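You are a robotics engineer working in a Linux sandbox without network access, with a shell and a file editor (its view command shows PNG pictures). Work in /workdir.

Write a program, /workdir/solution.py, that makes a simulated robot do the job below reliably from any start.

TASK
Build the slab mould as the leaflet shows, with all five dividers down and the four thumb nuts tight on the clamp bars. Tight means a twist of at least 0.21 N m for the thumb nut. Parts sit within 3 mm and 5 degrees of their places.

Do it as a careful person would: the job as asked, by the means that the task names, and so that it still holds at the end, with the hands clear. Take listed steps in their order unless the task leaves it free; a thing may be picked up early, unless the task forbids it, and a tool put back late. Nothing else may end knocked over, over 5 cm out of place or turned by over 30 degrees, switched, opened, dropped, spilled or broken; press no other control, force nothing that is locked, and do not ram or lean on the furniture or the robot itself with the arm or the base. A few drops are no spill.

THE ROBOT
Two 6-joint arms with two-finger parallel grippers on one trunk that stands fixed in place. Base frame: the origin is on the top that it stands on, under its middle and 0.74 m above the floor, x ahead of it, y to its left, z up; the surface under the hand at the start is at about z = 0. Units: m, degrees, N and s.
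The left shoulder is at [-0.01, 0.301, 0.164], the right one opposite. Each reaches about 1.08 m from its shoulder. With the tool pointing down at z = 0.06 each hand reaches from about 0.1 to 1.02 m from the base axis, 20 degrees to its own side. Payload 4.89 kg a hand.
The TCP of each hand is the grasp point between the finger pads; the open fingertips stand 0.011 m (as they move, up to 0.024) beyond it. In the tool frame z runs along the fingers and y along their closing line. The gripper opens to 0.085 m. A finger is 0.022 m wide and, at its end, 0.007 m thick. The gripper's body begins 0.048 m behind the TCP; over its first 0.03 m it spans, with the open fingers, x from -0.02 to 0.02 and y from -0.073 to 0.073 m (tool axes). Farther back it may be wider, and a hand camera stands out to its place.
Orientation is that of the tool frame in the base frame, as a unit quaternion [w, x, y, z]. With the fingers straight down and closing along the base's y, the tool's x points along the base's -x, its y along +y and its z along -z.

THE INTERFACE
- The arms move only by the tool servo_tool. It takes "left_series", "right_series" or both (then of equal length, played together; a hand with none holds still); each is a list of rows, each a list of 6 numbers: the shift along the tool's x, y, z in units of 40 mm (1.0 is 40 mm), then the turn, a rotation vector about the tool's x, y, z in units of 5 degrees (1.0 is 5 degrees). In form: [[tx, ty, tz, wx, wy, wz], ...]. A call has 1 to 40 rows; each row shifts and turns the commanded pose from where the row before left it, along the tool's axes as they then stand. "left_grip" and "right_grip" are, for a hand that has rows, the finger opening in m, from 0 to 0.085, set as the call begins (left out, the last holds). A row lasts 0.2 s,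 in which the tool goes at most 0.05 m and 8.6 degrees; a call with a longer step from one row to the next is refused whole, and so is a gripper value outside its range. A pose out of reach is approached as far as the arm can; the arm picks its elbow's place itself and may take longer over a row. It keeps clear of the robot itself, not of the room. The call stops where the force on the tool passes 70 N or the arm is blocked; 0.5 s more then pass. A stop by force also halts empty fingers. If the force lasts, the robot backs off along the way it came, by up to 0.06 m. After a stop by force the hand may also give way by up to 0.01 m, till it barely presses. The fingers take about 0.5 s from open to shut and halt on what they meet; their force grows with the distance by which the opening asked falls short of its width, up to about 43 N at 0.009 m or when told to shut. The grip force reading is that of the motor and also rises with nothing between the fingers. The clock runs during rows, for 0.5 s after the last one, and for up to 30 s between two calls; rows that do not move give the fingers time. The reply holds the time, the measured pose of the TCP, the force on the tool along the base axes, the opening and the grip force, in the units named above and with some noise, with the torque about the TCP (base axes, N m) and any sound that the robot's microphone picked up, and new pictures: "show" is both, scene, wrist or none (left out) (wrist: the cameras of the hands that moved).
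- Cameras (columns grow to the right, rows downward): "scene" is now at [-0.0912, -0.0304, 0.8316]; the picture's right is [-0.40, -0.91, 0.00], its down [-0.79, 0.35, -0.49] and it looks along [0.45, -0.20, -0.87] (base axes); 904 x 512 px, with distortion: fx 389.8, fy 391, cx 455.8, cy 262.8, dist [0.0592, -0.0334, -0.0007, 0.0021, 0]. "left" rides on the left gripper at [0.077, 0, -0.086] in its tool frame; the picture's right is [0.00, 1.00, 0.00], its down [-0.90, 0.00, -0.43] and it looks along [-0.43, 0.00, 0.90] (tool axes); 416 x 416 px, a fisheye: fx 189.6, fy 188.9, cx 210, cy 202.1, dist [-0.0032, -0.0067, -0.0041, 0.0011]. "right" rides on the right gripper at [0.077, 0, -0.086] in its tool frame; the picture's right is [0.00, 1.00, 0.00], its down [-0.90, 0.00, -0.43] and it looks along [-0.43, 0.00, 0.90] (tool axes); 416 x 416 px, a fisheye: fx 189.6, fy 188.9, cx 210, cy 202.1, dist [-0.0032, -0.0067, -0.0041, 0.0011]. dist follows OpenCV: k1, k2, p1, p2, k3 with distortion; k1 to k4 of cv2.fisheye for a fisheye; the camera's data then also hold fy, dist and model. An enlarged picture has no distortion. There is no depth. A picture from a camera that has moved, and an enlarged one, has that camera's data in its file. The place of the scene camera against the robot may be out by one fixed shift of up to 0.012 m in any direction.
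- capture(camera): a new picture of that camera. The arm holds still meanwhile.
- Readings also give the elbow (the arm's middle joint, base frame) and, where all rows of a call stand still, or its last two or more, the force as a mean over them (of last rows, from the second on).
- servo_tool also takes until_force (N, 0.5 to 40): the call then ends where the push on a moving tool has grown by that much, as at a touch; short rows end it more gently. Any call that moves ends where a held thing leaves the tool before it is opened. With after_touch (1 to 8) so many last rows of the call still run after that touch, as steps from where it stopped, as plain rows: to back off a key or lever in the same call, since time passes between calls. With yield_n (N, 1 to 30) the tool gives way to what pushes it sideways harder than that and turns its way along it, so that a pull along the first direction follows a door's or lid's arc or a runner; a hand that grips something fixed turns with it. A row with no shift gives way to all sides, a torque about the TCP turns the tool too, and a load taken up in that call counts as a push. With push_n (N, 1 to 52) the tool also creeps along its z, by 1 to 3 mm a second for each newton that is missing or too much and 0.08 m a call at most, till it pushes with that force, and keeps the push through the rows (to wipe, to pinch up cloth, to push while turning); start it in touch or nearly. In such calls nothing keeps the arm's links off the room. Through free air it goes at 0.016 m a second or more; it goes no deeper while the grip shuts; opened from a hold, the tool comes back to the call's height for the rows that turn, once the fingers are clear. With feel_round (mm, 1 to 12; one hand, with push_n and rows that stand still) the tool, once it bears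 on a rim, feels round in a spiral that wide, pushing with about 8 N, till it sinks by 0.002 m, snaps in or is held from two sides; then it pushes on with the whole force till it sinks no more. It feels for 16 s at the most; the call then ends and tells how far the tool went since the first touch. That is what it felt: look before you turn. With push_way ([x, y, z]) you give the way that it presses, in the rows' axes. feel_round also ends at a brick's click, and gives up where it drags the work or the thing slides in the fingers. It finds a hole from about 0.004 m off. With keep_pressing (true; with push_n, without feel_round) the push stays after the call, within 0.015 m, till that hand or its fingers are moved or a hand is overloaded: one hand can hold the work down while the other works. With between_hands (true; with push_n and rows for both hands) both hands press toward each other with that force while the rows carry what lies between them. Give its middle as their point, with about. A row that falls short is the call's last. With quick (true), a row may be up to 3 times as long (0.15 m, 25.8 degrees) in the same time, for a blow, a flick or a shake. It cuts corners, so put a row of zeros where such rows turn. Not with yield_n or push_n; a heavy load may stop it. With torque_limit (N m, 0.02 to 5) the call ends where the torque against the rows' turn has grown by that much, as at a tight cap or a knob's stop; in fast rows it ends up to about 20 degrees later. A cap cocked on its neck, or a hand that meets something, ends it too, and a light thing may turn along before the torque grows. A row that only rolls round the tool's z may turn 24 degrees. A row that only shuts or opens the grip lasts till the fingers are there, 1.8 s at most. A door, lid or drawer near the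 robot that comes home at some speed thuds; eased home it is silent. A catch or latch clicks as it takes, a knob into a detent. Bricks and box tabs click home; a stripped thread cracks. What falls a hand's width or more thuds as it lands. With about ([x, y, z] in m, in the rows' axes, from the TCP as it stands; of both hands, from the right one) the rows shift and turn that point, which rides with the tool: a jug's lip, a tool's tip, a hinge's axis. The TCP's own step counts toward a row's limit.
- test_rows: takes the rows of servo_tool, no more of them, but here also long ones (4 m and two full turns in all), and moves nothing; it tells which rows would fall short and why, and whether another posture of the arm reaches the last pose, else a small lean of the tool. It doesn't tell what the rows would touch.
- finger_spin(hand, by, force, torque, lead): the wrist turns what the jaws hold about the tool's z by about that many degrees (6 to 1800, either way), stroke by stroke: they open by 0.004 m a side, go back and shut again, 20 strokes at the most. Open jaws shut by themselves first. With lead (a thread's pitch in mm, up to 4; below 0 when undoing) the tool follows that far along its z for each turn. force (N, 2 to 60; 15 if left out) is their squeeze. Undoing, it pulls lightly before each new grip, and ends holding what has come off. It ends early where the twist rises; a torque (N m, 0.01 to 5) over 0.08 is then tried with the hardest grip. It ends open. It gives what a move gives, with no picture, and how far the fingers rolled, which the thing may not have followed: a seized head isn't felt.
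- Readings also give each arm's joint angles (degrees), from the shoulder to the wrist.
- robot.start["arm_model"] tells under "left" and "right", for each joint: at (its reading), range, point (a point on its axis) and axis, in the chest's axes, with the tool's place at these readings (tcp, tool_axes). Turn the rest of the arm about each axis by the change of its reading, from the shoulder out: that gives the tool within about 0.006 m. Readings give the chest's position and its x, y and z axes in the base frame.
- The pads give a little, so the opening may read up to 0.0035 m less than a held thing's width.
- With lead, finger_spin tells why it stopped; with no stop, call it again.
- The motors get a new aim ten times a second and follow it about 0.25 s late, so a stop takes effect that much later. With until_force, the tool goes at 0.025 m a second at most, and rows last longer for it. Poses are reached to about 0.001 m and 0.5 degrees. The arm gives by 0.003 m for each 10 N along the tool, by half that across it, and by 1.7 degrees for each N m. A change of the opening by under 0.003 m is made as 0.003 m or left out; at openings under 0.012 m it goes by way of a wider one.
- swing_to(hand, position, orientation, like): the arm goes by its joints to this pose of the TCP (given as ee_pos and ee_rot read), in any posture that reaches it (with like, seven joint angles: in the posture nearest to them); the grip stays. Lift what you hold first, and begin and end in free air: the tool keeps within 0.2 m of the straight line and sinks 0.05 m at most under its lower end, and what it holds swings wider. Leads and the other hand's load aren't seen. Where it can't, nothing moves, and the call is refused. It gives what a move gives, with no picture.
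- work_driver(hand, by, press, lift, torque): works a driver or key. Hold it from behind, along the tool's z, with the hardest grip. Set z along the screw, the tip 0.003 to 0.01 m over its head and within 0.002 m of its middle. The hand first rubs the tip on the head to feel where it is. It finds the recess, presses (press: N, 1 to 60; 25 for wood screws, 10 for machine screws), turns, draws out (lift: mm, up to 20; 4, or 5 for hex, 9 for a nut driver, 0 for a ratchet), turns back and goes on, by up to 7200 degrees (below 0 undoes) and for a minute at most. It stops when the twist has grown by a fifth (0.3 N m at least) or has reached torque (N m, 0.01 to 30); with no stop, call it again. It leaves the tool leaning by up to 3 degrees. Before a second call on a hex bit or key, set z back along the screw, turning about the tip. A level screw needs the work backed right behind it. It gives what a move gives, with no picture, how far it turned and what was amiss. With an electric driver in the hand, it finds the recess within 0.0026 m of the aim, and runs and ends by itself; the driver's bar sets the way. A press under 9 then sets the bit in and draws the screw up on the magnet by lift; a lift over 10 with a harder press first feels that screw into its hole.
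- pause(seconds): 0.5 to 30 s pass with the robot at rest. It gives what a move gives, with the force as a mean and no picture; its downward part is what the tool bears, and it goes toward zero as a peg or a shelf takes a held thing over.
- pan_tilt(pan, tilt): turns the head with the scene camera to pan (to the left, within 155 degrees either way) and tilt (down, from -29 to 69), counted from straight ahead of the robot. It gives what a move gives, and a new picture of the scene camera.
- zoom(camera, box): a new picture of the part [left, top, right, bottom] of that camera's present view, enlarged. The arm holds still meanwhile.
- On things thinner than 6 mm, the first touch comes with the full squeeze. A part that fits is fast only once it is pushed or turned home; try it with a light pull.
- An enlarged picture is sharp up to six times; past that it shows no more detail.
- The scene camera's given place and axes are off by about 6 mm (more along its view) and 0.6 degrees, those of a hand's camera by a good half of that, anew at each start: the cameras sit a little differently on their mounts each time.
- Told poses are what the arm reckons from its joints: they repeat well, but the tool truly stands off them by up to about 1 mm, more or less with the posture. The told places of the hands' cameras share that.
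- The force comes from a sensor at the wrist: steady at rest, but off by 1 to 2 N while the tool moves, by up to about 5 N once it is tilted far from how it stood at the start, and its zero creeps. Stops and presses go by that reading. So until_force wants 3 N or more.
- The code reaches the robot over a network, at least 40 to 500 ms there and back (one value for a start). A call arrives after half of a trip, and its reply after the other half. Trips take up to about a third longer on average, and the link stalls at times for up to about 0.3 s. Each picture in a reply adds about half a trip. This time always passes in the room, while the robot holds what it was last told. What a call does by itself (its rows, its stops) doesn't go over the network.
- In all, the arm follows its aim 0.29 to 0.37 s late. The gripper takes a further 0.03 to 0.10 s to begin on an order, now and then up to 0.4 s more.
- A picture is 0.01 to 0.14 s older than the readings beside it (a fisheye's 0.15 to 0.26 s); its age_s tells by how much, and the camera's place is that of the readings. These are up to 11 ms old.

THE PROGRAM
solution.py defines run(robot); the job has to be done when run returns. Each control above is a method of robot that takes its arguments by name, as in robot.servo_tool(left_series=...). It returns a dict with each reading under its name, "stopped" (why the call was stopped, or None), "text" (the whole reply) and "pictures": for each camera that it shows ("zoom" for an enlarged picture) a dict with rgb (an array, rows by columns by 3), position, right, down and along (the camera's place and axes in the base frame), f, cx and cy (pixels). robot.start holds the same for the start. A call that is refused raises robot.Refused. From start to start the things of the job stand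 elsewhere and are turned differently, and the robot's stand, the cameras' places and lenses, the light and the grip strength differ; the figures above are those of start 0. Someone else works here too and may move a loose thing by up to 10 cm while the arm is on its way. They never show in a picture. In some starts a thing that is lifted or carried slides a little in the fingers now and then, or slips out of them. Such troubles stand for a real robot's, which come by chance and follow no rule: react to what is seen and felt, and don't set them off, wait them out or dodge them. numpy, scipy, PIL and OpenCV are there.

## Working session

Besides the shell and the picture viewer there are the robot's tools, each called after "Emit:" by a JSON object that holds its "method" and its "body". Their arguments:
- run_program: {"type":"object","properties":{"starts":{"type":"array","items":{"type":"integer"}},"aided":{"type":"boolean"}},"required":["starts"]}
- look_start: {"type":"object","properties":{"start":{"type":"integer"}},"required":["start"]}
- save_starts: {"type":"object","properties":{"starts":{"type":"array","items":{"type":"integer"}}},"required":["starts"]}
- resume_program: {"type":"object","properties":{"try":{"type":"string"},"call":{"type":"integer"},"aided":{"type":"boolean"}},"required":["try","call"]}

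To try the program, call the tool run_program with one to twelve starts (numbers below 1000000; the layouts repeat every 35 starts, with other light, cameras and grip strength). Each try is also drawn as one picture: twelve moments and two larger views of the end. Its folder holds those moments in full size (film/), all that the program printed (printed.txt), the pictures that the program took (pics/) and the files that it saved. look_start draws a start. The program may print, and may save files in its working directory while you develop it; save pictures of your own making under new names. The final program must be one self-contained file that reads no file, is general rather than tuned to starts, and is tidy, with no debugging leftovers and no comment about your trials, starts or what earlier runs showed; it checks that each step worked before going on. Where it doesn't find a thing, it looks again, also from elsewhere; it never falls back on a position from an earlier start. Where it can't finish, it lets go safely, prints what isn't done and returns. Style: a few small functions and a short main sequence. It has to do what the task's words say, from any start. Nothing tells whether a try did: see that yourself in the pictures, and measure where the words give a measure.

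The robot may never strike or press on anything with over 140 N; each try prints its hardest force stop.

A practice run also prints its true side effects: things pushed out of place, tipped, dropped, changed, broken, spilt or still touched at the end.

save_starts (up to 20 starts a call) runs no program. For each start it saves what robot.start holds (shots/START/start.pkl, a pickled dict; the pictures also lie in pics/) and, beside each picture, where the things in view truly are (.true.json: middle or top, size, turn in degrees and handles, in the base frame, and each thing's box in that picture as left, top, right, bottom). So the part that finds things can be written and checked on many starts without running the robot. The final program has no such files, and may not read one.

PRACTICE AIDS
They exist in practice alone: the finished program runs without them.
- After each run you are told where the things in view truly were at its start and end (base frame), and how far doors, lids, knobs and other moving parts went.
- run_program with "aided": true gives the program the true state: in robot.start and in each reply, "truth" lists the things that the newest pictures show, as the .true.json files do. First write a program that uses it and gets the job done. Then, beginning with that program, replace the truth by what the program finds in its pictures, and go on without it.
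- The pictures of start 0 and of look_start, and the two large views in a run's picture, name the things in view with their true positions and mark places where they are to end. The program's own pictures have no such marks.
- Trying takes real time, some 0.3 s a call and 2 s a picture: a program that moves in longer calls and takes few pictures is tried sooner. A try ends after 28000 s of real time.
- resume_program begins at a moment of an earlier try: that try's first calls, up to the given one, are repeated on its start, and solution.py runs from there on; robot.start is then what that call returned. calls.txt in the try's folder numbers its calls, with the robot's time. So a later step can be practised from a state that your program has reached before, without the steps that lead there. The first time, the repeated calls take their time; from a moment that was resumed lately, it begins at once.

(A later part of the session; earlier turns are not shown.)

```bash
cd /workdir && cat src/45_look.py src/50_job.py
```

```text
# ---------------------------------------------------------------- looking round

def peek(bench, arm, goals):
    """A picture from the first of the poses that leaves the arm some room, as a list of one or none."""
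    for goal, cost in zip(goals, risk(bench, arm, goals, .085, arm.load, margin=.025)):
        with suppress(NoWay):
            if cost < .85:
                go(bench, arm, goal, grip=None if arm.held else .085)
                return [arm.look()]
    return []


def look_about(bench, T, height, count, radius=.075):
    """Pictures from all round a place, taken as they are asked for."""
    arms = sorted(bench.arms, key=lambda arm: abs(polar(arm, T)[0] - .42))
    for turn in (np.arange(count) / count + .38 * next(bench.rounds)) * 2 * np.pi:
        x, y = T[:2, 3] + radius * np.array([np.cos(turn), np.sin(turn)])
        for arm in arms:
            yaw = polar(arm, T)[1] - 20 * arm.linkage.sign
            views = peek(bench, arm, [pose(x, y, height + more, yaw + twist) @ pose(.06)
                                      for more in (0, .06, .14) for twist in (0, 60, -60, 120, -120)])
            if views:
                yield views[0]
                break


def find_base_and_room(bench, views):
    if not bench.base:
        bench.base = next((Part(BASE, T) for T in sightings(views, BASE)), None)
    if bench.base and len(bench.room) < 5:
        bench.room = find_room(views, bench.base.pose)


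def look_round(bench):
    """Pictures from high over the whole table, each round from slightly different places."""
    left, right = bench.arms
    shift, views = .15 * (next(bench.rounds) * .38 % 1), []
    for arm in bench.arms:
        views += peek(bench, arm, [pose(*arm.aim[:2, 3], HIGH)])
    for x, y in ((.32, 0), (.46, .15), (.32, .28), (.44, .42)):
        views += peek(bench, left, [pose(x + more, y - shift / 2, HIGH) for more in (0, .08)])
    for x, y in zip(itertools.cycle((.35, .47)), np.arange(shift - .12, -1.2, -.15)):
        find_base_and_room(bench, views)
        end = bench.room[-1][0][1, 3] + .62 if bench.room else -.42
        if y > end - .15 * (1 + bench.ready):
            views += peek(bench, right, [pose(x + more, max(y, end), HIGH) for more in (0, .08, -.08)])
    if not bench.base:
        raise Trouble("the base is not to be seen")
    return views


def calibrate(bench, arm):
    """Find how a hand's camera sits on its mount, from pictures of the base taken with the hand turned."""
    radius, bearing, *_ = polar(arm, bench.base.pose)
    views = []
    for twist, z, aside in ((-80, .2, .04), (0, .16, -.04), (80, .22, .02)):
        yaw = bearing + twist - 10 * arm.linkage.sign
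        views += peek(bench, arm, [around(arm, np.clip(radius, .32 + more, .8 - more), bearing + swing, z + more, yaw)
                                   @ pose(.04, aside) for swing in (0, 20, -20) for more in (0, .06, .12)])
    if len(views) < 2:
        raise NoWay(f"the {arm.side} hand cannot look at the base")
    mount, base = arm.mount, bench.base.pose
    looks = [(view, lambda x, camera=view.camera, edges=BASE.edges[view.sees(apply(base, BASE.edges[:, 2]), bench.boxes())]:
              apply(inv(camera @ pose(*x[:6])) @ base @ pose(x[6], x[7], 0, x[8]), edges)) for view in views]
    x, good = refine(looks, [.004] * 3 + [.4] * 3 + [.005, .005, 2], (12, 8, 5, 3, 2, 2))
    if good.mean() < .85:
        raise Trouble("the pictures of the base do not agree")
    arm.mount = mount @ pose(*x[:6])
    bench.move_base(base @ pose(x[6], x[7], 0, x[8]))


def survey(bench, kind):
    """Measure the built boards of a kind in enlarged pictures; they have play in their seats."""
    for view in look_about(bench, bench.base.pose, .21, 2, .02):
        if bench.track_mould(view):
            for part in bench.built(kind):
                T, share = fit([view.arm.zoom(view, apply(part.pose, (0, 0, kind.height)), 80)], kind.edges, part.pose,
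                               dict(x=.002, y=.002, yaw=.5), bench.boxes(part), dict(x=.003, y=.002))
                if share > .7:
                    part.seat, part.pose = inv(bench.base.pose) @ T, T


# ---------------------------------------------------------------- taking and leaving parts

def inspect(bench, grip):
    """Look closely at a part from above its grip, and from higher up if it is not there."""
    arm, part, hand = grip.arm, grip.part, grip.part.pose @ grip.hand
    go(bench, arm, hand @ pose(z=LOOK), then=[hand], grip=LOOK_OPENING)
    if not (bench.refresh(arm.look(), part)
            or any(bench.refresh(view, part) for view in peek(bench, arm, [hand @ pose(z=z) for z in (.22, .15)]))):
        bench.parts.remove(part)
        bench.mistakes.append(part.pose)
        raise Trouble(f"a {part.kind.name} is not where it was seen")


def straddle(bench, grip):
    """Bring the open fingers down on both sides of a part. Returns the picture from there."""
    arm, hand = grip.arm, grip.part.pose @ grip.hand
    if gap(arm.aim, hand @ pose(z=LOOK))[0] > .01 or gap(arm.aim, hand)[1] > 5:
        go(bench, arm, hand @ pose(z=LOOK), then=[hand])
    travel(arm, [hand @ pose(z=.04)], grip=grip.opening, rest=1)
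    arm.move(hand @ pose(z=-.008 * (grip.part.kind.height < THIN)), until_force=6)
    view = arm.look()
    if (view.hand - hand)[2, 3] > .003:
        bench.bumps += [(view.hand @ pose(0, s * (grip.opening / 2 + .004), -TIP - .005), np.full(3, .005)) for s in (-1, 1)]
        raise Trouble(f"the fingers met something beside a {grip.part.kind.name}")
    return view


def pinch(grip):
    grip.arm.grip(0)
    if not grip.arm.feels(grip.part.kind):
        grip.arm.grip(max(grip.opening, grip.arm.opening + .007))
        raise Trouble(f"the fingers did not close on a {grip.part.kind.name}")
    return grip.arm.look()


def lift(arm):
    """Lift a part from between its neighbours, stopping if it snags."""
    travel(arm, [arm.aim @ pose(z=LOOK)], until_force=12)


def take(bench, grip, errand):
    """Grip a part, lift it clear and do the errand with it."""
    arm, part, before = grip.arm, grip.part, grip.part.pose
    view = straddle(bench, grip)
    if part not in bench.lost and not (bench.confirm(view, part, .003, .45 if part.kind.foot else .65)
                                       and gap(part.pose, before)[0] < .005):
        raise Trouble(f"a {part.kind.name} has moved")
    x, _, z = (inv(view.hand) @ part.pose)[:3, 3]
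    view = pinch(grip)
    arm.held, arm.hold, arm.errand = part, frame(grip.hold[:3, :3], (x, grip.hold[1, 3], z)), errand
    if part.kind is NUT:
        arm.hold = inv(view.hand) @ held_nut(arm, view)[0]
    lift(arm)
    errand()


def let_go(arm, opening):
    """Open the fingers and draw back to where the hand can look."""
    arm.grip(opening)
    arm.held = arm.errand = None
    travel(arm, [arm.aim @ pose(z=.045)])
    travel(arm, [arm.aim @ pose(z=LOOK - .045)], grip=LOOK_OPENING)


def height_over(arm, T):
    return (arm.pose @ arm.hold - T)[2, 3]


def sink(arm, T, force):
    """Lower the held part to a little under the height of a pose. Returns whether it was stopped."""
    stop = arm.move(raised(arm.aim, -height_over(arm, T) - .004), until_force=force)
    arm.look()
    if not arm.feels(arm.held.kind):
        raise Trouble(f"a {arm.held.kind.name} has left the fingers")
    return bool(stop)


# ---------------------------------------------------------------- making room

def touch_down(bench, arm, T):
    """Carry the held part to a place on the table and press it flat there."""
    go(bench, arm, over(T) @ inv(arm.hold), then=[T @ inv(arm.hold)])
    travel(arm, [raised(T, .05) @ inv(arm.hold)])
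    sink(arm, raised(T, -.012), 8)


def set_down(bench, grip, T):
    """Stand the held part on the table."""
    touch_down(bench, grip.arm, T)
    bench.put(grip.part, T)
    if grip.part.kind.foot:    # a divider is steadied between nearly shut fingers till it has stopped rocking
        grip.arm.follow([grip.arm.aim] * 10, grip=grip.part.kind.width + .003)
    let_go(grip.arm, grip.part.kind.width + .014)


def free_spots(bench, grip, keep_out=(), suits=lambda T: True):
    """Places on the table to which a grip can take its part, the roomy and near ones first."""
    part, yaws = grip.part, (yaw_of(grip.part.pose @ grip.hand @ grip.hold), *range(0, 360, 30))
    for room, step in ((.033, .05), (.016, .03)):
        spots = np.array([pose(x, y, 0, yaw) for x in np.arange(.15, .65, step) for y in np.arange(-.9, .39, step) for yaw in yaws])
        spots = spots[bench.overlap(carried(spots, part_balls(part.kind, room)), bench.boxes(part) + list(keep_out)) < 0]
        costs = site_costs(bench, grip.arm, part, spots @ inv(grip.hold))[0] if len(spots) else np.empty(0)
        order = np.argsort(costs + 2 * norm((spots - part.pose)[:, :2, 3], axis=1))
        spots = spots[order[costs[order] < 1]]
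        spots = spots[np.sort(np.unique(spots[:, :2, 3], axis=0, return_index=True)[1])]
        yield from (T for T in itertools.islice(filter(suits, spots[:60]), 12) if carrying_cost(bench, grip, T) < 1.5)


def put_aside(bench, grip):
    """Stand the held part on the table where it can be gripped afresh."""
    def handy(T):
        return any(other.cost < 1.5 for other in easy_grips(bench, Part(grip.part.kind, T), bench.arms))
    grip.arm.hold, grip.part.pose = grip.hold, grip.arm.aim @ pose(z=-LOOK) @ grip.hold
    T = next(free_spots(bench, grip._replace(hand=inv(grip.hold)), suits=handy), None)
    if T is None:
        raise NoWay(f"no room to put a {grip.part.kind.name} down")
    set_down(bench, grip, T)


def move_aside(bench, part, **wishes):
    """Take a loose part to a roomy place. Returns whether there was a way to."""
    def choice(arms):
        return next(((grip, T) for arm in arms for grip in easy_grips(bench, part, [arm])[:3]
                     for T in free_spots(bench, grip, **wishes)), (None, None))
    grip, T = choice(sorted(bench.arms, key=lambda arm: polar(arm, part.pose)[0]))
    if grip:
        inspect(bench, grip)
        grip, T = choice([grip.arm])
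    if grip:
        take(bench, grip, lambda: set_down(bench, grip, T))
    return bool(grip)


def relay(bench, part):
    """Move a part to where one of the arms can take it on to its seat. Returns whether there was a way to."""
    def serves(T):
        before, part.pose = part.pose, T
        cost = best_plan(bench, [part], bench.open_slots(part.kind), bench.arms, upright=True).cost
        part.pose = before
        return cost < TOO_RISKY
    return move_aside(bench, part, suits=serves)


def cramping(bench, bases):
    """For poses of the base: by how much the mould would be too near the robot for the arms to turn and reach."""
    points = carried(bases, np.c_[np.r_[STUDS, STUDS * [1, 0, 1]], np.zeros(8)])[..., :2]
    limits = [((0, 0), .12)] + [(arm.linkage.shoulder[:2] + offset, radius) for arm in bench.arms
                                for offset, radius in (((0, 0), .215), ((.165, -.035 * arm.linkage.sign), .074))]
    return sum(np.maximum(radius - norm(points - centre, axis=-1).min(-1), 0) for centre, radius in limits)


def slides(bench, movable):
    """Less cramped poses to which the mould can slide, the best first, as (way, movable parts that lie in it)."""
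    base = bench.base.pose
    outline = np.c_[BASE.edges[::2, 2] * [1, 1, .5], np.full(len(BASE.edges[::2]), .012)]
    steps = np.array(list(itertools.product(np.arange(-.06, .25, .015), np.arange(-.1, .45, .02), range(-90, 91, 15))))
    goals = np.array([pose(x, y) @ base @ pose(yaw=yaw) for x, y, yaw in steps])
    gains = cramping(bench, base) - cramping(bench, goals)
    feet = np.array([POLE[0]] + [arm.linkage.column[-1] for arm in bench.arms])

    def meets(poses, boxes):
        balls = carried([base, *poses], outline)
        depths = [box_overlap(balls, [box]) for box in boxes] + [bench.overlap(balls, []), ball_overlap(balls, feet)]
        return np.any([depth[1:] > max(0, depth[0] + MM) for depth in depths], 0)
    order = np.argsort(norm(steps * [1, 1, .002], axis=1) - 20 * gains)
    goals = goals[order[gains[order] >= min(.008, cramping(bench, base))]]
    for goal in goals[~meets(goals, bench.surroundings(*movable))]:
        way = between(base, goal, .015, 5)
        if not meets(way, bench.surroundings(*movable)).any():
            yield way, [part for part in movable if meets(way, [part.box]).any()]


def slide(bench, grip, goal):
    """Drag the mould by a side board to a pose."""
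    arm, handle, before = grip.arm, grip.part.seat @ grip.hand, bench.base.pose
    way = [T @ handle for T in between(before, goal)]
    go(bench, arm, before @ handle @ pose(z=LOOK), then=[before @ handle, *way], grip=LOOK_OPENING)
    if not bench.track_mould(arm.look()) or gap(before, bench.base.pose)[0] > .006:
        raise Trouble("the mould is not where it was")
    straddle(bench, grip)
    pinch(grip)
    handle = inv(bench.base.pose) @ arm.aim
    arm.follow([T @ handle for T in between(bench.base.pose, goal, .008, 2)], until_force=35)
    moved = arm.pose @ inv(handle)
    bench.move_base(pose(*moved[:2, 3], 0, yaw_of(moved)))
    let_go(arm, grip.opening)
    bench.track_mould(arm.look())


def make_room(bench, urgent):
    """Slide a mould that stands too near the robot away from it; only if that ends the squeeze, unless it is
    urgent. Returns whether anything was moved."""
    base = bench.base.pose
    if cramping(bench, base) < (.001 if urgent else .008) or not bench.built(SIDE):
        return False
    handles = sorted((grip for part in bench.built(SIDE) for grip in easy_grips(bench, part, bench.arms)[:12]),
                     key=lambda grip: grip.cost)
    near = min(bench.arms, key=lambda arm: polar(arm, base)[0])

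    def can_drag(grip, T):
        bench.move_base(T)
        cost = site_costs(bench, grip.arm, grip.part, [grip.part.pose @ grip.hand])[0][0]
        bench.move_base(base)
        return cost < 1.5 and (grip.arm is near or cramping(bench, T) < cramping(bench, base) + .01)
    for movable in [bench.loose(NUT)] + bool(urgent) * [[part for part in bench.loose() if not part.kind.foot]]:
        for way, blocking in itertools.islice(slides(bench, movable), 30):
            if not urgent and cramping(bench, way[-1]) > .004:
                break
            grip = next((grip for grip in handles if all(can_drag(grip, T) for T in way[::-3])), None)
            if grip and not blocking:
                slide(bench, grip, way[-1])
                return True
            if grip and move_aside(bench, blocking[0], keep_out=[BASE.box(T) for T in way]):
                return True
    return False


# ---------------------------------------------------------------- building parts in

def stripe_end(view, start, end, flanked):
    """The point between start and end at which a divider's upper edge fades, and how sharply it does."""
    points = np.linspace(start, end, 300)
    aside = np.outer([-3.8, -1.3, -1, 0, 1, 1.3, 3.8], view.hand[:3, 1] * MM)
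    colour = cv2.remap(view.image, np.float32(view.project(points[:, None] + aside)), None, cv2.INTER_LINEAR,
                       borderMode=cv2.BORDER_REPLICATE)
    colour = cv2.blur(colour, (1, 7))
    middle = colour[:, 1:6].mean(1)
    contrast = norm(flanked * colour[:, ::6] - middle[:, None], axis=2).min(1)
    drop = np.minimum(contrast[:-8] - contrast[8:], norm(middle[:-8] - middle[8:], axis=1)) / (contrast[:-8] + 40)
    return points[drop.argmax() + 4], drop.max()


def held_divider(arm, view):
    """A held divider's pose: its height from where it passes between the pads, the rest from its near end."""
    kind = arm.held.kind
    T, share = fit([view], kind.edges, view.hand @ arm.hold, dict(y=.0005, yaw=.1), reaches=(2, 2))
    end = np.array([-np.sign(arm.hold[0, 0]) * kind.length / 2, 0, kind.height])
    a, b = apply(inv(view.hand) @ T, [end, end * [0, 0, 1]])
    pad, up = apply(view.hand, a + (b - a) * (-PAD - a[0]) / (b - a)[0]), view.hand[:3, 2]
    found, _ = stripe_end(arm.zoom(view, pad), pad - .015 * up, pad + .004 * up, False)
    if norm(found - pad) > .002:
        T = pose(*found - pad) @ T
    corner, out = apply(T, end - [0, 0, .002]), T[:3, 0] * np.sign(end[0])
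    if view.sees([corner])[0]:
        found, sharpness = stripe_end(arm.zoom(view, corner), corner - .014 * out, corner + .014 * out, True)
        T = pose(*(found - corner) * (sharpness > .2)) @ T
    return T, max(share, .6)


def held_nut(arm, view):
    return fit([view], NUT.edges, view.hand @ arm.hold, dict(x=.005, y=.001), search=dict(x=.008))


def held_solid(arm, view):
    """A held board's or bar's pose; its height and lean are changed only where it has clearly slid."""
    kind, T = arm.held.kind, view.hand @ arm.hold
    at_end = abs(kind.edges[..., 0]).min(1) > kind.length / 2 - .1 * MM
    edges = np.repeat(kind.edges, 1 + 2 * at_end * (kind is END), 0)
    spread = dict(x=.003, y=.0005, yaw=.3)
    best, share = fit([view], edges, T, spread, reaches=(3, 2, 2))
    for free, gain in ((dict(z=.004), .08), (dict(z=.004, pitch=3), .15)):
        if share < 1 - gain:
            S, better = max((fit([view], edges, T @ pose(x * MM, 0, z * MM), {**spread, **free})
                             for x in (0, -4, 4) for z in (0, -5, -10)), key=lambda f: f[1] - 2 * gap(f[0], T)[0])
            if better > share + gain:
                best, share = S, better
    return best, share


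def measure_hold(arm, view):
    kind = arm.held.kind
    T, share = (held_nut if kind is NUT else held_divider if kind.foot else held_solid)(arm, view)
    if share < .6 or kind is NUT and gap(T, view.hand @ arm.hold)[0] > .0015:
        raise Trouble(f"the {kind.name} is not in the fingers as it was")
    arm.held.pose, arm.hold = T, inv(view.hand) @ T


def target(bench, kind, seat):
    """A seat's pose, shifted as the boards that are to guide the part's ends are shifted."""
    T, guides = bench.base.pose @ seat, bench.built({END: SIDE, LONG: END, CROSS: SIDE}.get(kind, BASE))
    if not guides:
        return T
    ends = []
    for end in (seat @ pose(-kind.length / 2), seat @ pose(kind.length / 2)):
        guide = min(guides, key=lambda part: gap(part.seat, end)[0])
        ends.append((inv(T) @ guide.pose @ inv(SEATS[guide.kind][guide.slot]) @ end)[:2, 3])
    return T @ pose(*np.mean(ends, 0), yaw=np.degrees((ends[1] - ends[0])[1] / kind.length))


def nudge(arm, hand, goal):
    """The step, out of those that the motors can make, that brings the held part's ends nearest to their goal."""
    head = pose(*hand[:3, 3], arm.readings["head pan, tilt"][0])
    need = inv(head) @ goal @ inv(hand @ arm.hold) @ head
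    steps = np.r_[need[:3, 3] / MM, 2 * Rotation.from_matrix(need[:3, :3]).as_euler("ZYX", degrees=True)]
    ends = [(s * arm.held.kind.length / 2, 0, 0) for s in (-1, 1)]
    near = [np.zeros(6)] + [np.round(steps) + (x, y, 0, yaw, 0, 0) for x, y, yaw in itertools.product((-1, 0, 1), repeat=3)]
    moves = [head @ pose(*step[:3] * MM, *step[3:] / 2) @ inv(head) for step in near]
    misses = [norm((apply(move @ hand @ arm.hold, ends) - apply(goal, ends)) * [1, 1, .2], axis=1).max() for move in moves]
    return None if misses[0] < max(.6 * MM, min(misses) + .25 * MM) and abs(steps[4:]).max() < 1 else moves[np.argmin(misses[1:]) + 1]


def line_up(bench, arm, seat, height):
    """Look from beside the seat, then bring the held part's underside to a height right over it."""
    above = raised(seat, STUD_TOP + .016 - seat[2, 3])
    places = sorted((above @ pose(y=y) for y in (-.04, .04)), key=lambda T: norm(T[:2, 3])) + [above]
    hands = bench.base.pose @ places @ inv(arm.hold)
    costs = np.maximum(risk(bench, arm, hands, arm.opening, arm.load, arm.held, others=arm.other.body()), 1)
    travel(arm, [hands[np.argmin(costs + [0, .1, 1])]])
    view = arm.look()
    measure_hold(arm, view)
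    if not bench.track_mould(view, [arm.held.box]):
        raise Trouble("the mould is not where it was")
    goal = raised(target(bench, arm.held.kind, seat), height - seat[2, 3])
    for _ in range(3):
        move = nudge(arm, view.hand, goal)
        if move is None:
            return
        travel(arm, [move @ arm.aim])
        view = arm.look()


def wiggle(arm, along, across, drift=0.):
    """Circle the held part while pressing it lightly down, so that it finds its way in. The loop's middle lies
    off by the drift along the part."""
    part = arm.aim @ arm.hold @ pose(drift)
    loop = [pose(along * np.cos(8 * s), across * np.sin(8 * s), -.002 * s - .0005) for s in np.linspace(0, 1, 24)]
    arm.follow([part @ T @ inv(arm.hold) for T in loop + [pose(z=-z * MM) for z in (2.5, 3, 4, 4, 4, 4)]])


def tipping(arm):
    """The torque at the wrist's sensor that lifts the held part's -x end."""
    torque = arm.reading("moment") - np.cross(.125 * arm.aim[:3, 2], arm.reading("wrist_force"))
    return torque @ (arm.aim @ arm.hold)[:3, 1]


def lower_in(bench, arm, seat):
    """Lower the held part into its grooves or over its studs, till it goes no further."""
    kind = arm.held.kind
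    grooved = kind not in (SIDE, BAR)
    entry = pose(z=RIM if grooved else STUD_TOP)
    line_up(bench, arm, seat, entry[2, 3] + .005)
    weight, balance = arm.reading("mean force")[2], tipping(arm)
    stopped = sink(arm, entry, 6)
    for radius in (.0015, .003, None):
        if not stopped and arm.reading("mean force")[2] < weight + 1.2:
            break
        if not radius:
            raise Trouble(f"a {kind.name} does not find its way in")
        free_end = np.sign(tipping(arm) - balance) * (abs(tipping(arm) - balance) > .06)
        wiggle(arm, *(MM, radius + .5 * MM, 1.2 * MM * free_end) if grooved else (radius, radius))
        stopped = arm.follow([arm.aim] * 2)
    for force, slack in ((7, .0025), (12, .0025), (18, .012)):
        sink(arm, seat, force)
        if height_over(arm, seat) < slack:
            return
        wiggle(arm, .0015, .0015)
    raise Trouble(f"a {kind.name} does not go down")


def start_nut(bench, arm, seat):
    """Set the held nut on the tip of its stud."""
    top = pose(z=STUD_TOP)
    line_up(bench, arm, seat, STUD_TOP + .005)
    sink(arm, raised(top, -.005), 4)
    for search in ({}, dict(feel_round=3)):
        arm.follow([arm.aim] * 5, push_n=8, **search)
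        if height_over(arm, top) < -.004:
            return
    raise Trouble("a thumb nut does not find its stud")


def spin_tight(arm):
    """Spin the nut between the fingers down. Returns whether it took the full twist."""
    for _ in range(9):
        arm.readings.update(arm.robot.finger_spin(hand=arm.side, by=1800, lead=LEAD, torque=TWIST))
        arm.aim = arm.pose
        if arm.readings["stopped"]:
            return "rose to the torque" in arm.readings["stopped"]
    return False


def press_home(arm, part):
    """Press on a built part with shut fingers, from a little above it. Returns how much too high it stands."""
    def excess():
        tips = apply(arm.pose, [(x, y, .0013 - TIP) for x in (-.011, .011) for y in (-.007, .007)])
        return tips[:, 2].min() - part.pose[2, 3] - part.kind.height
    travel(arm, [arm.aim @ pose(y=.0035)], grip=0, rest=2)
    for force in (8, 20):
        arm.move(raised(arm.aim, -excess() - .006), until_force=force)
        arm.follow([arm.aim])
        found = excess()
        if found < .002:
            break
    return found


def secure(bench, plan, hand):
    """Tighten a part if it is a nut, then feel whether it is down."""
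    arm, part = plan.grip.arm, plan.grip.part
    if gap(arm.aim, hand)[0] > .01:
        go(bench, arm, hand @ pose(z=LOOK), then=[hand], grip=plan.opening)
    if part.kind is NUT:
        travel(arm, [raised(hand, .003)], until_force=8)
    tight = part.kind is not NUT or spin_tight(arm)
    travel(arm, [raised(arm.aim if part.kind is NUT else hand, .035)])
    excess = press_home(arm, part)
    if not (tight and abs(excess) < .0025):
        if tight or excess < -.0025 or bench.setbacks > 1:
            arm.errand = None
            bench.lose(part)
        raise Trouble(f"a {part.kind.name} does not sit as it should")
    arm.errand = None
    travel(arm, [raised(arm.aim, .01), raised(arm.aim, .01) @ pose(z=LOOK - .03)], grip=LOOK_OPENING)
    bench.track_mould(arm.look())


def build_in(bench, plan):
    """Take the held part to its seat and see that it sits there."""
    arm, part = plan.grip.arm, plan.grip.part
    seat = SEATS[part.kind][plan.slot] @ pose(yaw=plan.turn)
    hands = [bench.base.pose @ seat @ pose(yaw=turn) @ inv(arm.hold) for turn in ((0, -50, -100, -150) if part.kind is NUT else (0,))]
    go(bench, arm, bench.base.pose @ over(seat) @ inv(arm.hold), then=hands)
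    arm.errand = lambda: put_aside(bench, plan.grip)
    (start_nut if part.kind is NUT else lower_in)(bench, arm, seat)
    part.slot, part.seat, part.pose = plan.slot, seat, bench.base.pose @ seat
    arm.grip(plan.opening)
    hand = arm.aim
    arm.held, arm.errand = None, lambda: secure(bench, plan, hand)
    arm.errand()
```

```bash
cd /workdir && cat src/55_recover.py src/60_main.py; cat dev/hook.py; cat b.sh
```

```text
# ---------------------------------------------------------------- picking up what has fallen

def look_again(bench, kind):
    """Look over the whole table for standing parts. If none of a kind shows, one must have fallen."""
    bench.take_stock(look_round(bench))
    if not bench.loose(kind):
        bench.lost.append(Part(kind, bench.base.pose))


def likeliest(found, near, least):
    """The poses that are trusted enough, those near the place of the fall first."""
    return [T for trust, T in sorted(found, key=lambda f: min(gap(f[1], near)[0] / 2, .1) - f[0]) if trust > least]


def seek_nut(bench, views, near):
    """The pose of a nut that is not accounted for, from a close look at each likely place in the pictures."""
    known = [part.pose for part in bench.parts if part.kind is NUT]
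    lumps = likeliest(dark_lumps(views, bench.boxes()), near, .25)
    for lump in itertools.islice((T for T in lumps if all(gap(T, K)[0] > .028 for K in known)), 4):
        pictures = [p for view in look_about(bench, lump, .16, 3) for p in (view, view.arm.zoom(view, lump[:3, 3], 70))]
        close, zooms = pictures[::2], pictures[1::2]
        for T in likeliest([f for f in dark_lumps(close, bench.boxes()) if gap(f[1], lump)[0] < .035], lump, .2)[:1]:
            for S in likeliest(nut_poses(close, zooms, T[:3, 3], bench.boxes()), lump, .55):
                return S
        known.append(lump)
    return None


def seek_board(bench, views, part, least=.64):
    """Likely poses of a lost board, bar or divider, the best first. A divider may have dropped back into the rack."""
    kind, near = part.kind.standing, part.pose
    boxes = [box for box in bench.boxes() if box is not bench.rack.get(part)]
    for T in sightings(views, kind, bench.room) if part in bench.rack else ():
        if (abs((inv(bench.rack[part][0]) @ T)[:2, 3]) < [.05, .012]).all() and bench.vacant(kind, T):
            T, share = fit(views, kind.edges, T, dict(ANY_WAY, roll=.1), boxes)
            if share > .8:
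                return [T]
    return [T for T in likeliest(find_lying(views, kind, boxes), near, least)
            if gap(T, near)[0] < .65 and np.median(bench.from_clutter(apply(T, part_balls(kind)[:, :3]))) > 1.5 * VOXEL]


def seek(bench, part):
    """The pose of a lost part, looked for round the place of its fall and then on the whole table."""
    def close_to(place):
        views = list(look_about(bench, place, .24, 5))
        for view in views[:2]:
            bench.review(view)
        return views

    def places():
        yield part.pose
        yield from distinct(seek_board(bench, look_round(bench), part, .4), lambda T: T[None, :3, 3], .08, 3)
    if part.kind.standing is NUT:
        T = seek_nut(bench, close_to(part.pose), part.pose)
        return seek_nut(bench, look_round(bench), part.pose) if T is None else T
    for place in places():
        found = seek_board(bench, close_to(place), part)
        if found and norm((found[0] - place)[:2, 3]) > .12:
            found = seek_board(bench, close_to(found[0]), part)
        if found:
            return found[0]
    return None


def hand_over(bench, giver):
    """Let the other hand take a lying part by its top, each hand leaning half way. Returns the new grip."""
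    taker, part, kind = giver.other, giver.held, giver.held.kind.righted
    hold, opening = giver.hold @ part.kind.step, kind.width + .024
    along = inv(hold)[0, 3]
    hands = [pose(along + x) @ hand for x in (-.062, .062) for _, hand in holds(kind)[:2] if abs(along + x) < kind.length / 2 - .015]
    meetings = [pose(x, y, z, yaw) @ pose(roll=45 * taker.linkage.sign) @ pose(yaw=flip) for x, y, z, yaw, flip
                in itertools.product((.33, .43), (0, .1, -.1), (.22, .32), (0, 25, -25), (0, 180))]

    def cost(T, hand):
        others = giver.linkage.balls([T @ inv(hold)], giver.opening + .014)[0][0]
        return (risk(bench, giver, [T @ inv(hold), T @ inv(hold) @ pose(z=LOOK)], giver.opening, giver.load, margin=.05).max()
                + risk(bench, taker, [T @ hand, T @ hand @ pose(z=LOOK)], opening, margin=.05, others=others).max()
                + 5 * abs(hand[0, 3]) + T[2, 3])
    T, hand = sorted(itertools.product(meetings, hands), key=lambda choice: cost(*choice))[3 * bench.setbacks]
    go(bench, giver, T @ inv(hold))
    T = giver.look().hand @ hold
    grip = Grip(0, taker, part, hand, opening, inv(hand))
    go(bench, taker, T @ hand @ pose(z=LOOK), grip=opening, alone=False)
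    try:
        travel(taker, [T @ hand], until_force=6)
        pinch(grip._replace(part=Part(kind, T)))
    except Trouble:
        taker.move(T @ hand @ pose(z=LOOK))
        raise
    part.kind, taker.held, taker.hold, taker.errand = kind, part, grip.hold, lambda: put_aside(bench, grip)
    let_go(giver, giver.opening + .014)
    return grip


def stand_up(bench, grip):
    """Stand a part that was picked up as it lay on the table, a quarter turn nearer to upright if it needs that."""
    kind = grip.part.kind
    if kind in TIPPING and grip.hold[2, 0] > .5:
        grip.part.kind, grip = kind.righted, grip._replace(hold=grip.hold @ kind.step)
    elif kind in LYING.values():
        grip = hand_over(bench, grip.arm)
    grip.arm.errand = lambda: put_aside(bench, grip)
    grip.arm.errand()


def drag_clear(bench, part):
    """Draw a part that leaves no room for the fingers away from its neighbours, by pressing on it."""
    start, top = part.pose, part.kind.height + TIP
    touches = np.array([start @ pose(x * part.kind.length, 0, top, yaw) for x in (0, .15, -.15) for yaw in range(0, 360, 45)])
    choices = []
    for yaw, length in itertools.product(range(0, 360, 45), (.025, .06, .12)):
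        shift = pose(*pose(yaw=yaw_of(start) + yaw)[:2, 0] * length)
        part.pose = shift @ start
        depths = box_overlap(carried([start, *between(start, part.pose, .01)], part_balls(part.kind, 0)), bench.boxes())
        if depths.max() < max(depths[0], 0) + .003:
            for grip in easy_grips(bench, part, bench.arms)[:1]:
                costs = np.maximum(*(risk(bench, grip.arm, hands, 0, part=part) for hands in (touches, shift @ touches)))
                choices.append((grip.cost + costs.min() + 10 * length, grip.arm, touches[costs.argmin()], shift))
    part.pose = start
    cost, arm, touch, shift = min(choices, key=lambda choice: choice[0], default=(np.inf,) * 4)
    if cost > 3 * TOO_RISKY:
        raise NoWay(f"no grip on a fallen {part.kind.name}")
    go(bench, arm, touch @ pose(z=LOOK), then=[touch, shift @ touch], grip=0)
    arm.move(touch @ pose(z=-.012), until_force=5)
    arm.move(arm.aim @ pose(z=-.002))
    arm.move(shift @ arm.aim, until_force=15)
    part.pose = shift @ start
    travel(arm, [arm.aim @ pose(z=LOOK)])


def fetchable(bench, grip):
    """Whether a hand can get to a grip and away again with the part."""
    arm, part = grip.arm, grip.part
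    middle = around(arm, .45, 45 * arm.linkage.sign, HIGH, 25 * arm.linkage.sign)
    load = carried(grip.hold, part_balls(part.kind))
    return route(bench, arm, middle, part.pose @ grip.hand @ pose(z=LOOK), grip.opening, load)[0] < TOO_RISKY


def free_up(bench, part):
    """Make room for the fingers round a part, by moving a loose neighbour or else the part itself."""
    halo = carried([part.pose], part_balls(part.kind, .02 + .01 * bench.setbacks))
    T, half = part.box
    for other in sorted(bench.loose(), key=lambda other: -box_overlap(halo, [other.box])[0]):
        if box_overlap(halo, [other.box])[0] > 0 and move_aside(bench, other, keep_out=[(T, half + .04)]):
            return
    drag_clear(bench, part)


def recover(bench, part):
    """Find a lost part and bring it a step nearer to standing on the table."""
    bench.found = None
    T = seek(bench, part)
    if T is None:
        bench.lost.remove(part)
        raise Trouble(f"a fallen {part.kind.name} is not to be seen")
    part.kind, part.pose = kind, T = resting(part.kind.standing, T)
    choice = easy_grips(bench, part, bench.arms)[bench.setbacks // 2 * 2:]
    grip = next((grip for grip in choice[:20] if fetchable(bench, grip)), None)
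    if choice and kind is kind.standing and tilt_of(T) < 5 and T[2, 3] < kind.foot + .004:
        bench.lost.remove(part)
        bench.parts.append(part)
        bench.put(part, pose(*T[:2, 3], kind.foot * (T[2, 3] > .003), yaw_of(T)))
    elif grip:
        take(bench, grip, lambda: stand_up(bench, grip))
    else:
        bench.found = part
        free_up(bench, part)


# ---------------------------------------------------------------- the job

MOST_STEPS, MOST_SETBACKS = 90, 10


def get_ready(bench):
    """Find the base and the walls, calibrate both hand cameras and find the parts."""
    views = look_round(bench)
    bench.move_base(next(iter(sightings(views, BASE)), bench.base.pose))
    for arm in bench.arms[::-1]:
        calibrate(bench, arm)
    bench.room = find_room(views, bench.base.pose)
    bench.take_stock(views)
    bench.ready = True


def add_part(bench, kind):
    """Build in the next part of a kind, or first make the room that this needs."""
    plan = best_plan(bench, bench.loose(kind), bench.open_slots(kind), bench.arms)
    part, awkward = plan.grip.part, plan.cost > TOO_RISKY
    if make_room(bench, awkward) or awkward and relay(bench, part):
        return
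    if kind is LONG:    # a held long divider hides one of the boards that guide it
        survey(bench, END)
    if plan.grip.cost < 2 * TOO_RISKY:
        inspect(bench, plan.grip)
        plan = best_plan(bench, [part], [plan.slot], [plan.grip.arm])
    elif not easy_grips(bench, part, bench.arms):
        bench.mistakes.append(part.pose)
        bench.lose(part)
    if plan.cost > 2 * TOO_RISKY:
        raise NoWay(f"no grip on a {kind.name}")
    take(bench, plan.grip, lambda: build_in(bench, plan))


def next_step(bench):
    """What is to be done next, as a function, or None when the mould is built."""
    errands = [arm.errand for arm in bench.arms if arm.errand]
    kind = next((kind for kind in ORDER if bench.open_slots(kind)), None)
    if errands or not kind:
        return errands[0] if errands else None
    if not bench.ready:
        return lambda: get_ready(bench)
    if bench.lost and (bench.setbacks < 4 or not bench.loose(kind)):
        return lambda: recover(bench, max(bench.lost, key=lambda part: part.kind.standing is kind))
    return lambda: (add_part if bench.loose(kind) else look_again)(bench, kind)


def back_off(bench):
    """After trouble: lift the hands clear, and note a part that has left the fingers or has to be let go."""
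    for arm in bench.arms:
        lowest = height_over(arm, pose()) if arm.held else arm.pose[2, 3] - TIP
        clear = raised(arm.aim, CRUISE - lowest)
        snagged = lowest < CRUISE - .01 and arm.move(clear, until_force=15)
        if arm.held and (snagged or not arm.feels(arm.held.kind)):
            arm.held.pose = arm.pose @ arm.hold
            bench.lose(arm.held)
            arm.grip(arm.held.kind.width + .01)
            arm.held = arm.errand = None
            if snagged:
                arm.move(clear, until_force=15)


def clear_hands(bench):
    """Put down what a hand still holds, and take both hands up and away from the work."""
    for arm in bench.arms:
        if arm.held:
            with suppress(Trouble):
                put_aside(bench, Grip(0, arm, arm.held, inv(arm.hold), 0, arm.hold))
        if arm.held:
            with suppress(Trouble):
                go(bench, arm, around(arm, .4, *polar(arm, arm.aim)[1:]))
            arm.move(raised(arm.aim, -height_over(arm, pose())), until_force=5)
            arm.grip(arm.opening + .01)
            arm.held = None
            arm.move(arm.aim @ pose(z=LOOK), until_force=15)
        with suppress(Trouble):
            go(bench, arm, raised(arm.aim, max(0, .28 - arm.aim[2, 3])))


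def report(bench):
    missing = [f"{len(bench.open_slots(kind))} x {kind.name}" for kind in ORDER if bench.open_slots(kind)]
    if missing:
        print("Not done. Still to be built in:", ", ".join(missing))
    elif any(arm.errand for arm in bench.arms):
        print("Not done. The last thumb nut is not known to be tight.")
    else:
        print("Done. All boards, dividers and bars are down, and the four thumb nuts are tight.")


def run(robot):
    bench = Bench(robot)
    for step in itertools.islice(iter(lambda: next_step(bench), None), MOST_STEPS):
        try:
            step()
            bench.setbacks = 0
        except (Trouble, robot.Refused) as trouble:
            bench.setbacks += 1
            back_off(bench)
            if bench.setbacks == MOST_SETBACKS:
                print("Giving up:", trouble)
                break
    clear_hands(bench)
    report(bench)


# ======== dev wrapper
import sys as _sys, pickle as _pk, time as _time, traceback as _tb, os as _os
_G=globals()
_CFG=__CFG__
class _Rec:
    def __init__(s,robot):
        s._r=robot; s.start=robot.start; s.Refused=robot.Refused; s.n=_CFG.get('call',0); s.last=robot.start
        s._f=open('rec.pkl','wb'); s._dump(('start',{'call':s.n},robot.start))
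    def _dump(s,e):
        r=e[2]
        if isinstance(r,dict) and r.get('pictures'):
            r=dict(r); r['pictures']={k:dict(p,rgb=cv2.imencode('.png',p['rgb'],[cv2.IMWRITE_PNG_COMPRESSION,1])[1]) for k,p in r['pictures'].items()}
        _pk.dump((e[0],e[1],r),s._f); s._f.flush()
    def __getattr__(s,name):
        if name.startswith('__'): raise AttributeError(name)
        def call(**k):
            s.n+=1
            if s.n>_CFG.get('call',0)+_CFG.get('most',1100) or _os.path.exists('/workdir/dev/STOP'): print('GUARD');raise _Done
            if (name in('capture','zoom') or 'show' in k) and _B: _save('v%d'%s.n)
            try: r=getattr(s._r,name)(**k)
            except s._r.Refused as e:
                s._dump((name,k,str(e))); print('   #',s.n,name,'REFUSED',e); raise
            s._dump((name,k,r)); _show(s.n,name,k,r); s.last=r
            return r
        return call
def _e6(T): return '[%.1f %.1f %.1f | %.1f %.1f %.1f]'%(*T[:3,3]*1e3,*Rotation.from_matrix(T[:3,:3]).as_euler('ZYX',degrees=True))
def _show(n,name,k,r):
    x={a:b for a,b in r.items() if not a.startswith(('left_','right_','left joints','right joints','chest','head','stops so far','stopped in')) and a not in('text','stopped','time_s','truth','pictures')}
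    if name in('capture','zoom','test_rows','pan_tilt'): print('   #',n,name,x or ''); return
    for side in ('left','right'):
        if side+'_series' in k or k.get('hand')==side:
            o=' '.join('%s=%s'%(a.replace(side+'_',''),round(b,4) if isinstance(b,float) else b) for a,b in k.items() if 'series' not in a and a not in('hand',)).replace('show=wrist','LOOK')
            w,a,b,c=r[side+'_ee_rot'];T=frame(Rotation.from_quat([a,b,c,w]).as_matrix(),r[side+'_ee_pos'])@TOOL
            print('   #',n,'t%.0f'%r['time_s'],side[0].upper(),len(k.get(side+'_series',[])),o,_e6(T),'F',*r.get(side+'_mean force',r[side+'_wrist_force']),'M',*r[side+'_moment'],'w%.1f'%(r[side+'_gripper_width']*1e3),('STOP '+r['stopped'].split('): ')[-1].split(';')[0][:70].replace('the force on the tool changed by as much as was asked','touch')) if r['stopped'] else '',('EXTRA '+str(x)) if x else '')
Bench.found=None;_B=[];_CK=[None];_none=None
class _P(_pk.Pickler):
    def persistent_id(s,o):
        if isinstance(o,_Rec): return 'robot'
        if type(o).__name__=='function' and '<' in o.__qualname__: return '_none'
        if isinstance(o,Kind): return ([k for k,v in _G.items() if v is o]+['LYING[%s]'%k for k,v in _G.items() if v is o.standing])[0]
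        if isinstance(o,type) and _G.get(o.__name__) is o: return o.__name__
        if isinstance(o,np.ndarray) and o.size>1e5 and not (s.full and o.shape==GRID_SHAPE): return 'big'
def _save(tag):
    import io
    f=io.BytesIO();p=_P(f);p.full=tag[0]=='c';p.dump(_B[0])
    if _CK[0] is None:_CK[0]=open('ck.pkl','wb')
    _pk.dump((tag,__import__('zlib').compress(f.getvalue(),1)),_CK[0]);_CK[0].flush()
def _load(run,tag,robot=None):
    import io,glob,zlib
    f=open(glob.glob(f'/workdir/runs/{run}*/ck.pkl')[0],'rb')
    while True:
        t,d=_pk.load(f)
        if t==tag: break
    u=_pk.Unpickler(io.BytesIO(zlib.decompress(d)));u.persistent_load=lambda n:robot if n=='robot' else np.ones(GRID_SHAPE) if n=='big' else eval(n,_G)
    return u.load()
def _fmt(a):
    if isinstance(a,Kind): return a.name
    if isinstance(a,Part): return a.kind.name+_e6(a.pose)
    if isinstance(a,Arm): return a.side
    if isinstance(a,Plan): return 'plan %.1f slot%d turn%d %s'%(a.cost,a.slot,a.turn,_fmt(a.grip))
    if isinstance(a,Grip): return 'grip %.1f %s %s hand%s o%.0f'%(a.cost,a.arm.side,_fmt(a.part),_e6(a.hand),a.opening*1e3)
    if isinstance(a,np.ndarray) and a.shape==(4,4): return _e6(a)
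    if isinstance(a,(float,np.floating)): return '%.3f'%a
    if isinstance(a,(int,str,bool,np.bool_)): return str(a)
    return ''
def _trace(owner,name,before=None,after=None):
    if not (name in owner if isinstance(owner,dict) else hasattr(owner,name)): return
    f=owner[name] if isinstance(owner,dict) else getattr(owner,name)
    def g(*a,**k):
        if before: before(*a)
        r=f(*a,**k)
        if after: after(r,*a)
        return r
    owner.__setitem__(name,g) if isinstance(owner,dict) else setattr(owner,name,g)
def _say(name): return lambda *a:print('>',name,*[s for s in map(_fmt,a) if s])
class _Done(BaseException): pass
def _step(b):
    kind=next((k for k in ORDER if b.open_slots(k)),BASE)
    n=b.arms[0].robot.n;print('=====',kind.name,'call',n,'t',b.readings['time_s'],'cpu %.0f'%_time.process_time());_save('c%d'%n)
    if _CFG.get('stop')==kind.name or _CFG.get('stop')=='lost' and not b.lost and not any(a.errand for a in b.arms): raise _Done
def _stock(r,b,*a):
    print('  room',*[_e6(T) for T,_ in b.room]);print('  base',_e6(b.base.pose),'clutter',(b.clutter==0).sum())
    for k in ORDER: print('  stock',k.name,*[_e6(p.pose) for p in b.loose(k)])
def _install():
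    for n in 'inspect take build_in calibrate look_round set_down slide move_aside back_off put_aside wiggle recover hand_over drag_clear survey'.split(): _trace(_G,n,_say(n))
    _trace(_G,'next_step',_step);_trace(Bench,'take_stock',None,_stock)
    _trace(_G,'calibrate',None,lambda r,b,a:print('  mount',_e6(a.mount),_e6(b.base.pose)))
    _trace(_G,'fit',None,lambda r,*a:_G.__setitem__('_share',r[1]))
    _trace(_G,'locate',None,lambda r,*a:_G.__setitem__('_share',r[1]))
    _trace(_G,'measure_hold',None,lambda r,a,*v:print('      hold',_e6(a.hold),'%.2f'%_share))
    _trace(_G,'nudge',lambda a,h,g:print('      err',_e6(inv(g)@h@a.hold)))
    _trace(Bench,'confirm',None,lambda r,b,v,p,*a:print('      confirm',_fmt(p),'%.2f'%_share))
    _trace(Bench,'measure_mould',None,lambda r,b,*a:print('      mould %.2f'%r,_e6(b.base.pose),*['%s%d(%.1f %.1f %.1f)'%(p.kind.name[0],p.slot,*(inv(SEATS[p.kind][p.slot])@p.seat)[:2,3]*1e3,wrap(yaw_of(inv(SEATS[p.kind][p.slot])@p.seat),180)) for p in b.built() if p.kind in(SIDE,END,LONG)]))
    _trace(_G,'press_home',None,lambda r,*a:print('excess %.1f'%(r*1e3)));_trace(_G,'spin_tight',None,lambda r,*a:print('tight',r))
    _trace(_G,'resting',None,lambda r,*a:print('      found',r[0].name,(r[0].size*1e3).round(),r[0] is NUT_ON_HEAD,_e6(r[1])))
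    _lk=likeliest
    def lk(found,near,least):
        found=list(found);print('      cands',*['%.2f%s t%.0f'%(s,(T[:3,3]*1e3).round(),tilt_of(T)) for s,T in sorted(found,key=lambda f:-f[0])[:5]]);return _lk(found,near,least)
    _G['likeliest']=lk
    _trace(Trouble,'__init__',lambda s,*a:print('!! TROUBLE',*a))
    def true(kind,near):
        T=_B[0].readings.get('truth') or [];T=T['things'] if isinstance(T,dict) else T
        t=min([t for t in T if t['name']==kind.name],key=lambda t:norm(t['centre']-near[:3,3]),default=None)
        return t and '%s yaw %d tilt %d'%(np.round(np.array(t['centre'])*1e3),t['yaw'],t['tilt'])
    _G['_true']=true
    _trace(_G,'resting',None,lambda r,k,T:print('      TRUE',true(k,T)))
    if 'chaos' in _CFG:
        rng=[];lf=lift;mv=Arm.move
        def dice(p):
            if not rng: rng.append(np.random.default_rng([_CFG.get('seed',0),int(abs(_B[0].base.pose[1,3])*1e6)]))
            return rng[0].random()<p
        def fall(a,way):
            print('CHAOS',a.held.kind.name);a.follow(way,grip=a.opening+.004);a.grip(0)
            if not a.feels(a.held.kind): raise Trouble('chaos: left the tool')
        def lift2(a):
            if a.held not in _B[0].lost and a.held.kind.name in _CFG.get('kinds',a.held.kind.name) and dice(_CFG['chaos']):
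                end=a.aim@pose(z=LOOK);travel(a,[a.aim@pose(z=rng[0].uniform(.035,.085))],until_force=12);fall(a,[a.aim]);travel(a,[end])
            else: lf(a)
        _G['lift']=lift2
    if 'code' in _CFG: exec(open('/workdir/dev/'+_CFG['code']).read(),_G)
_run=run
def run(robot):
    out=_sys.stdout; _sys.stdout=open('o.txt','w',buffering=1)
    np.set_printoptions(precision=2,suppress=True,linewidth=200)
    R=_Rec(robot);_install();init=Bench.__init__
    def make(b,robot):
        if 'call' in _CFG:
            b.__dict__.update(_load(_CFG['run'],_CFG.get('tag','c')+str(_CFG['call']),R).__dict__);_G['get_ready']=lambda b:None
            if 'clutter' in _CFG: b.clutter=_load(_CFG['run'],'c%d'%_CFG['clutter']).clutter
            for a in b.arms: a.__dict__.setdefault('errand',None)
            b.__dict__.setdefault('lost',[]);b.__dict__.setdefault('setbacks',0);b.ready=True;b.found=None
        else: init(b,robot)
        _B.append(b)
    Bench.__init__=make
    try: _run(R)
    except _Done: pass
    except Exception: print(_tb.format_exc()); print(_tb.format_exc()[-300:],file=out)
    print('END t',_B[0].readings['time_s'],'cpu %.0f'%_time.process_time())
    _sys.stdout=out
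#!/bin/sh
# usage: b.sh "dict(stop='thumb nut',run='017',call=12)"
cd /workdir; cat src/*.py dev/hook.py | python3 -c "import sys;print(sys.stdin.read().replace('__CFG__',sys.argv[1]))" "${1:-dict()}" > solution.py; cp solution.py dev/core.py; python3 -c "import solution" && rm -rf __pycache__
```

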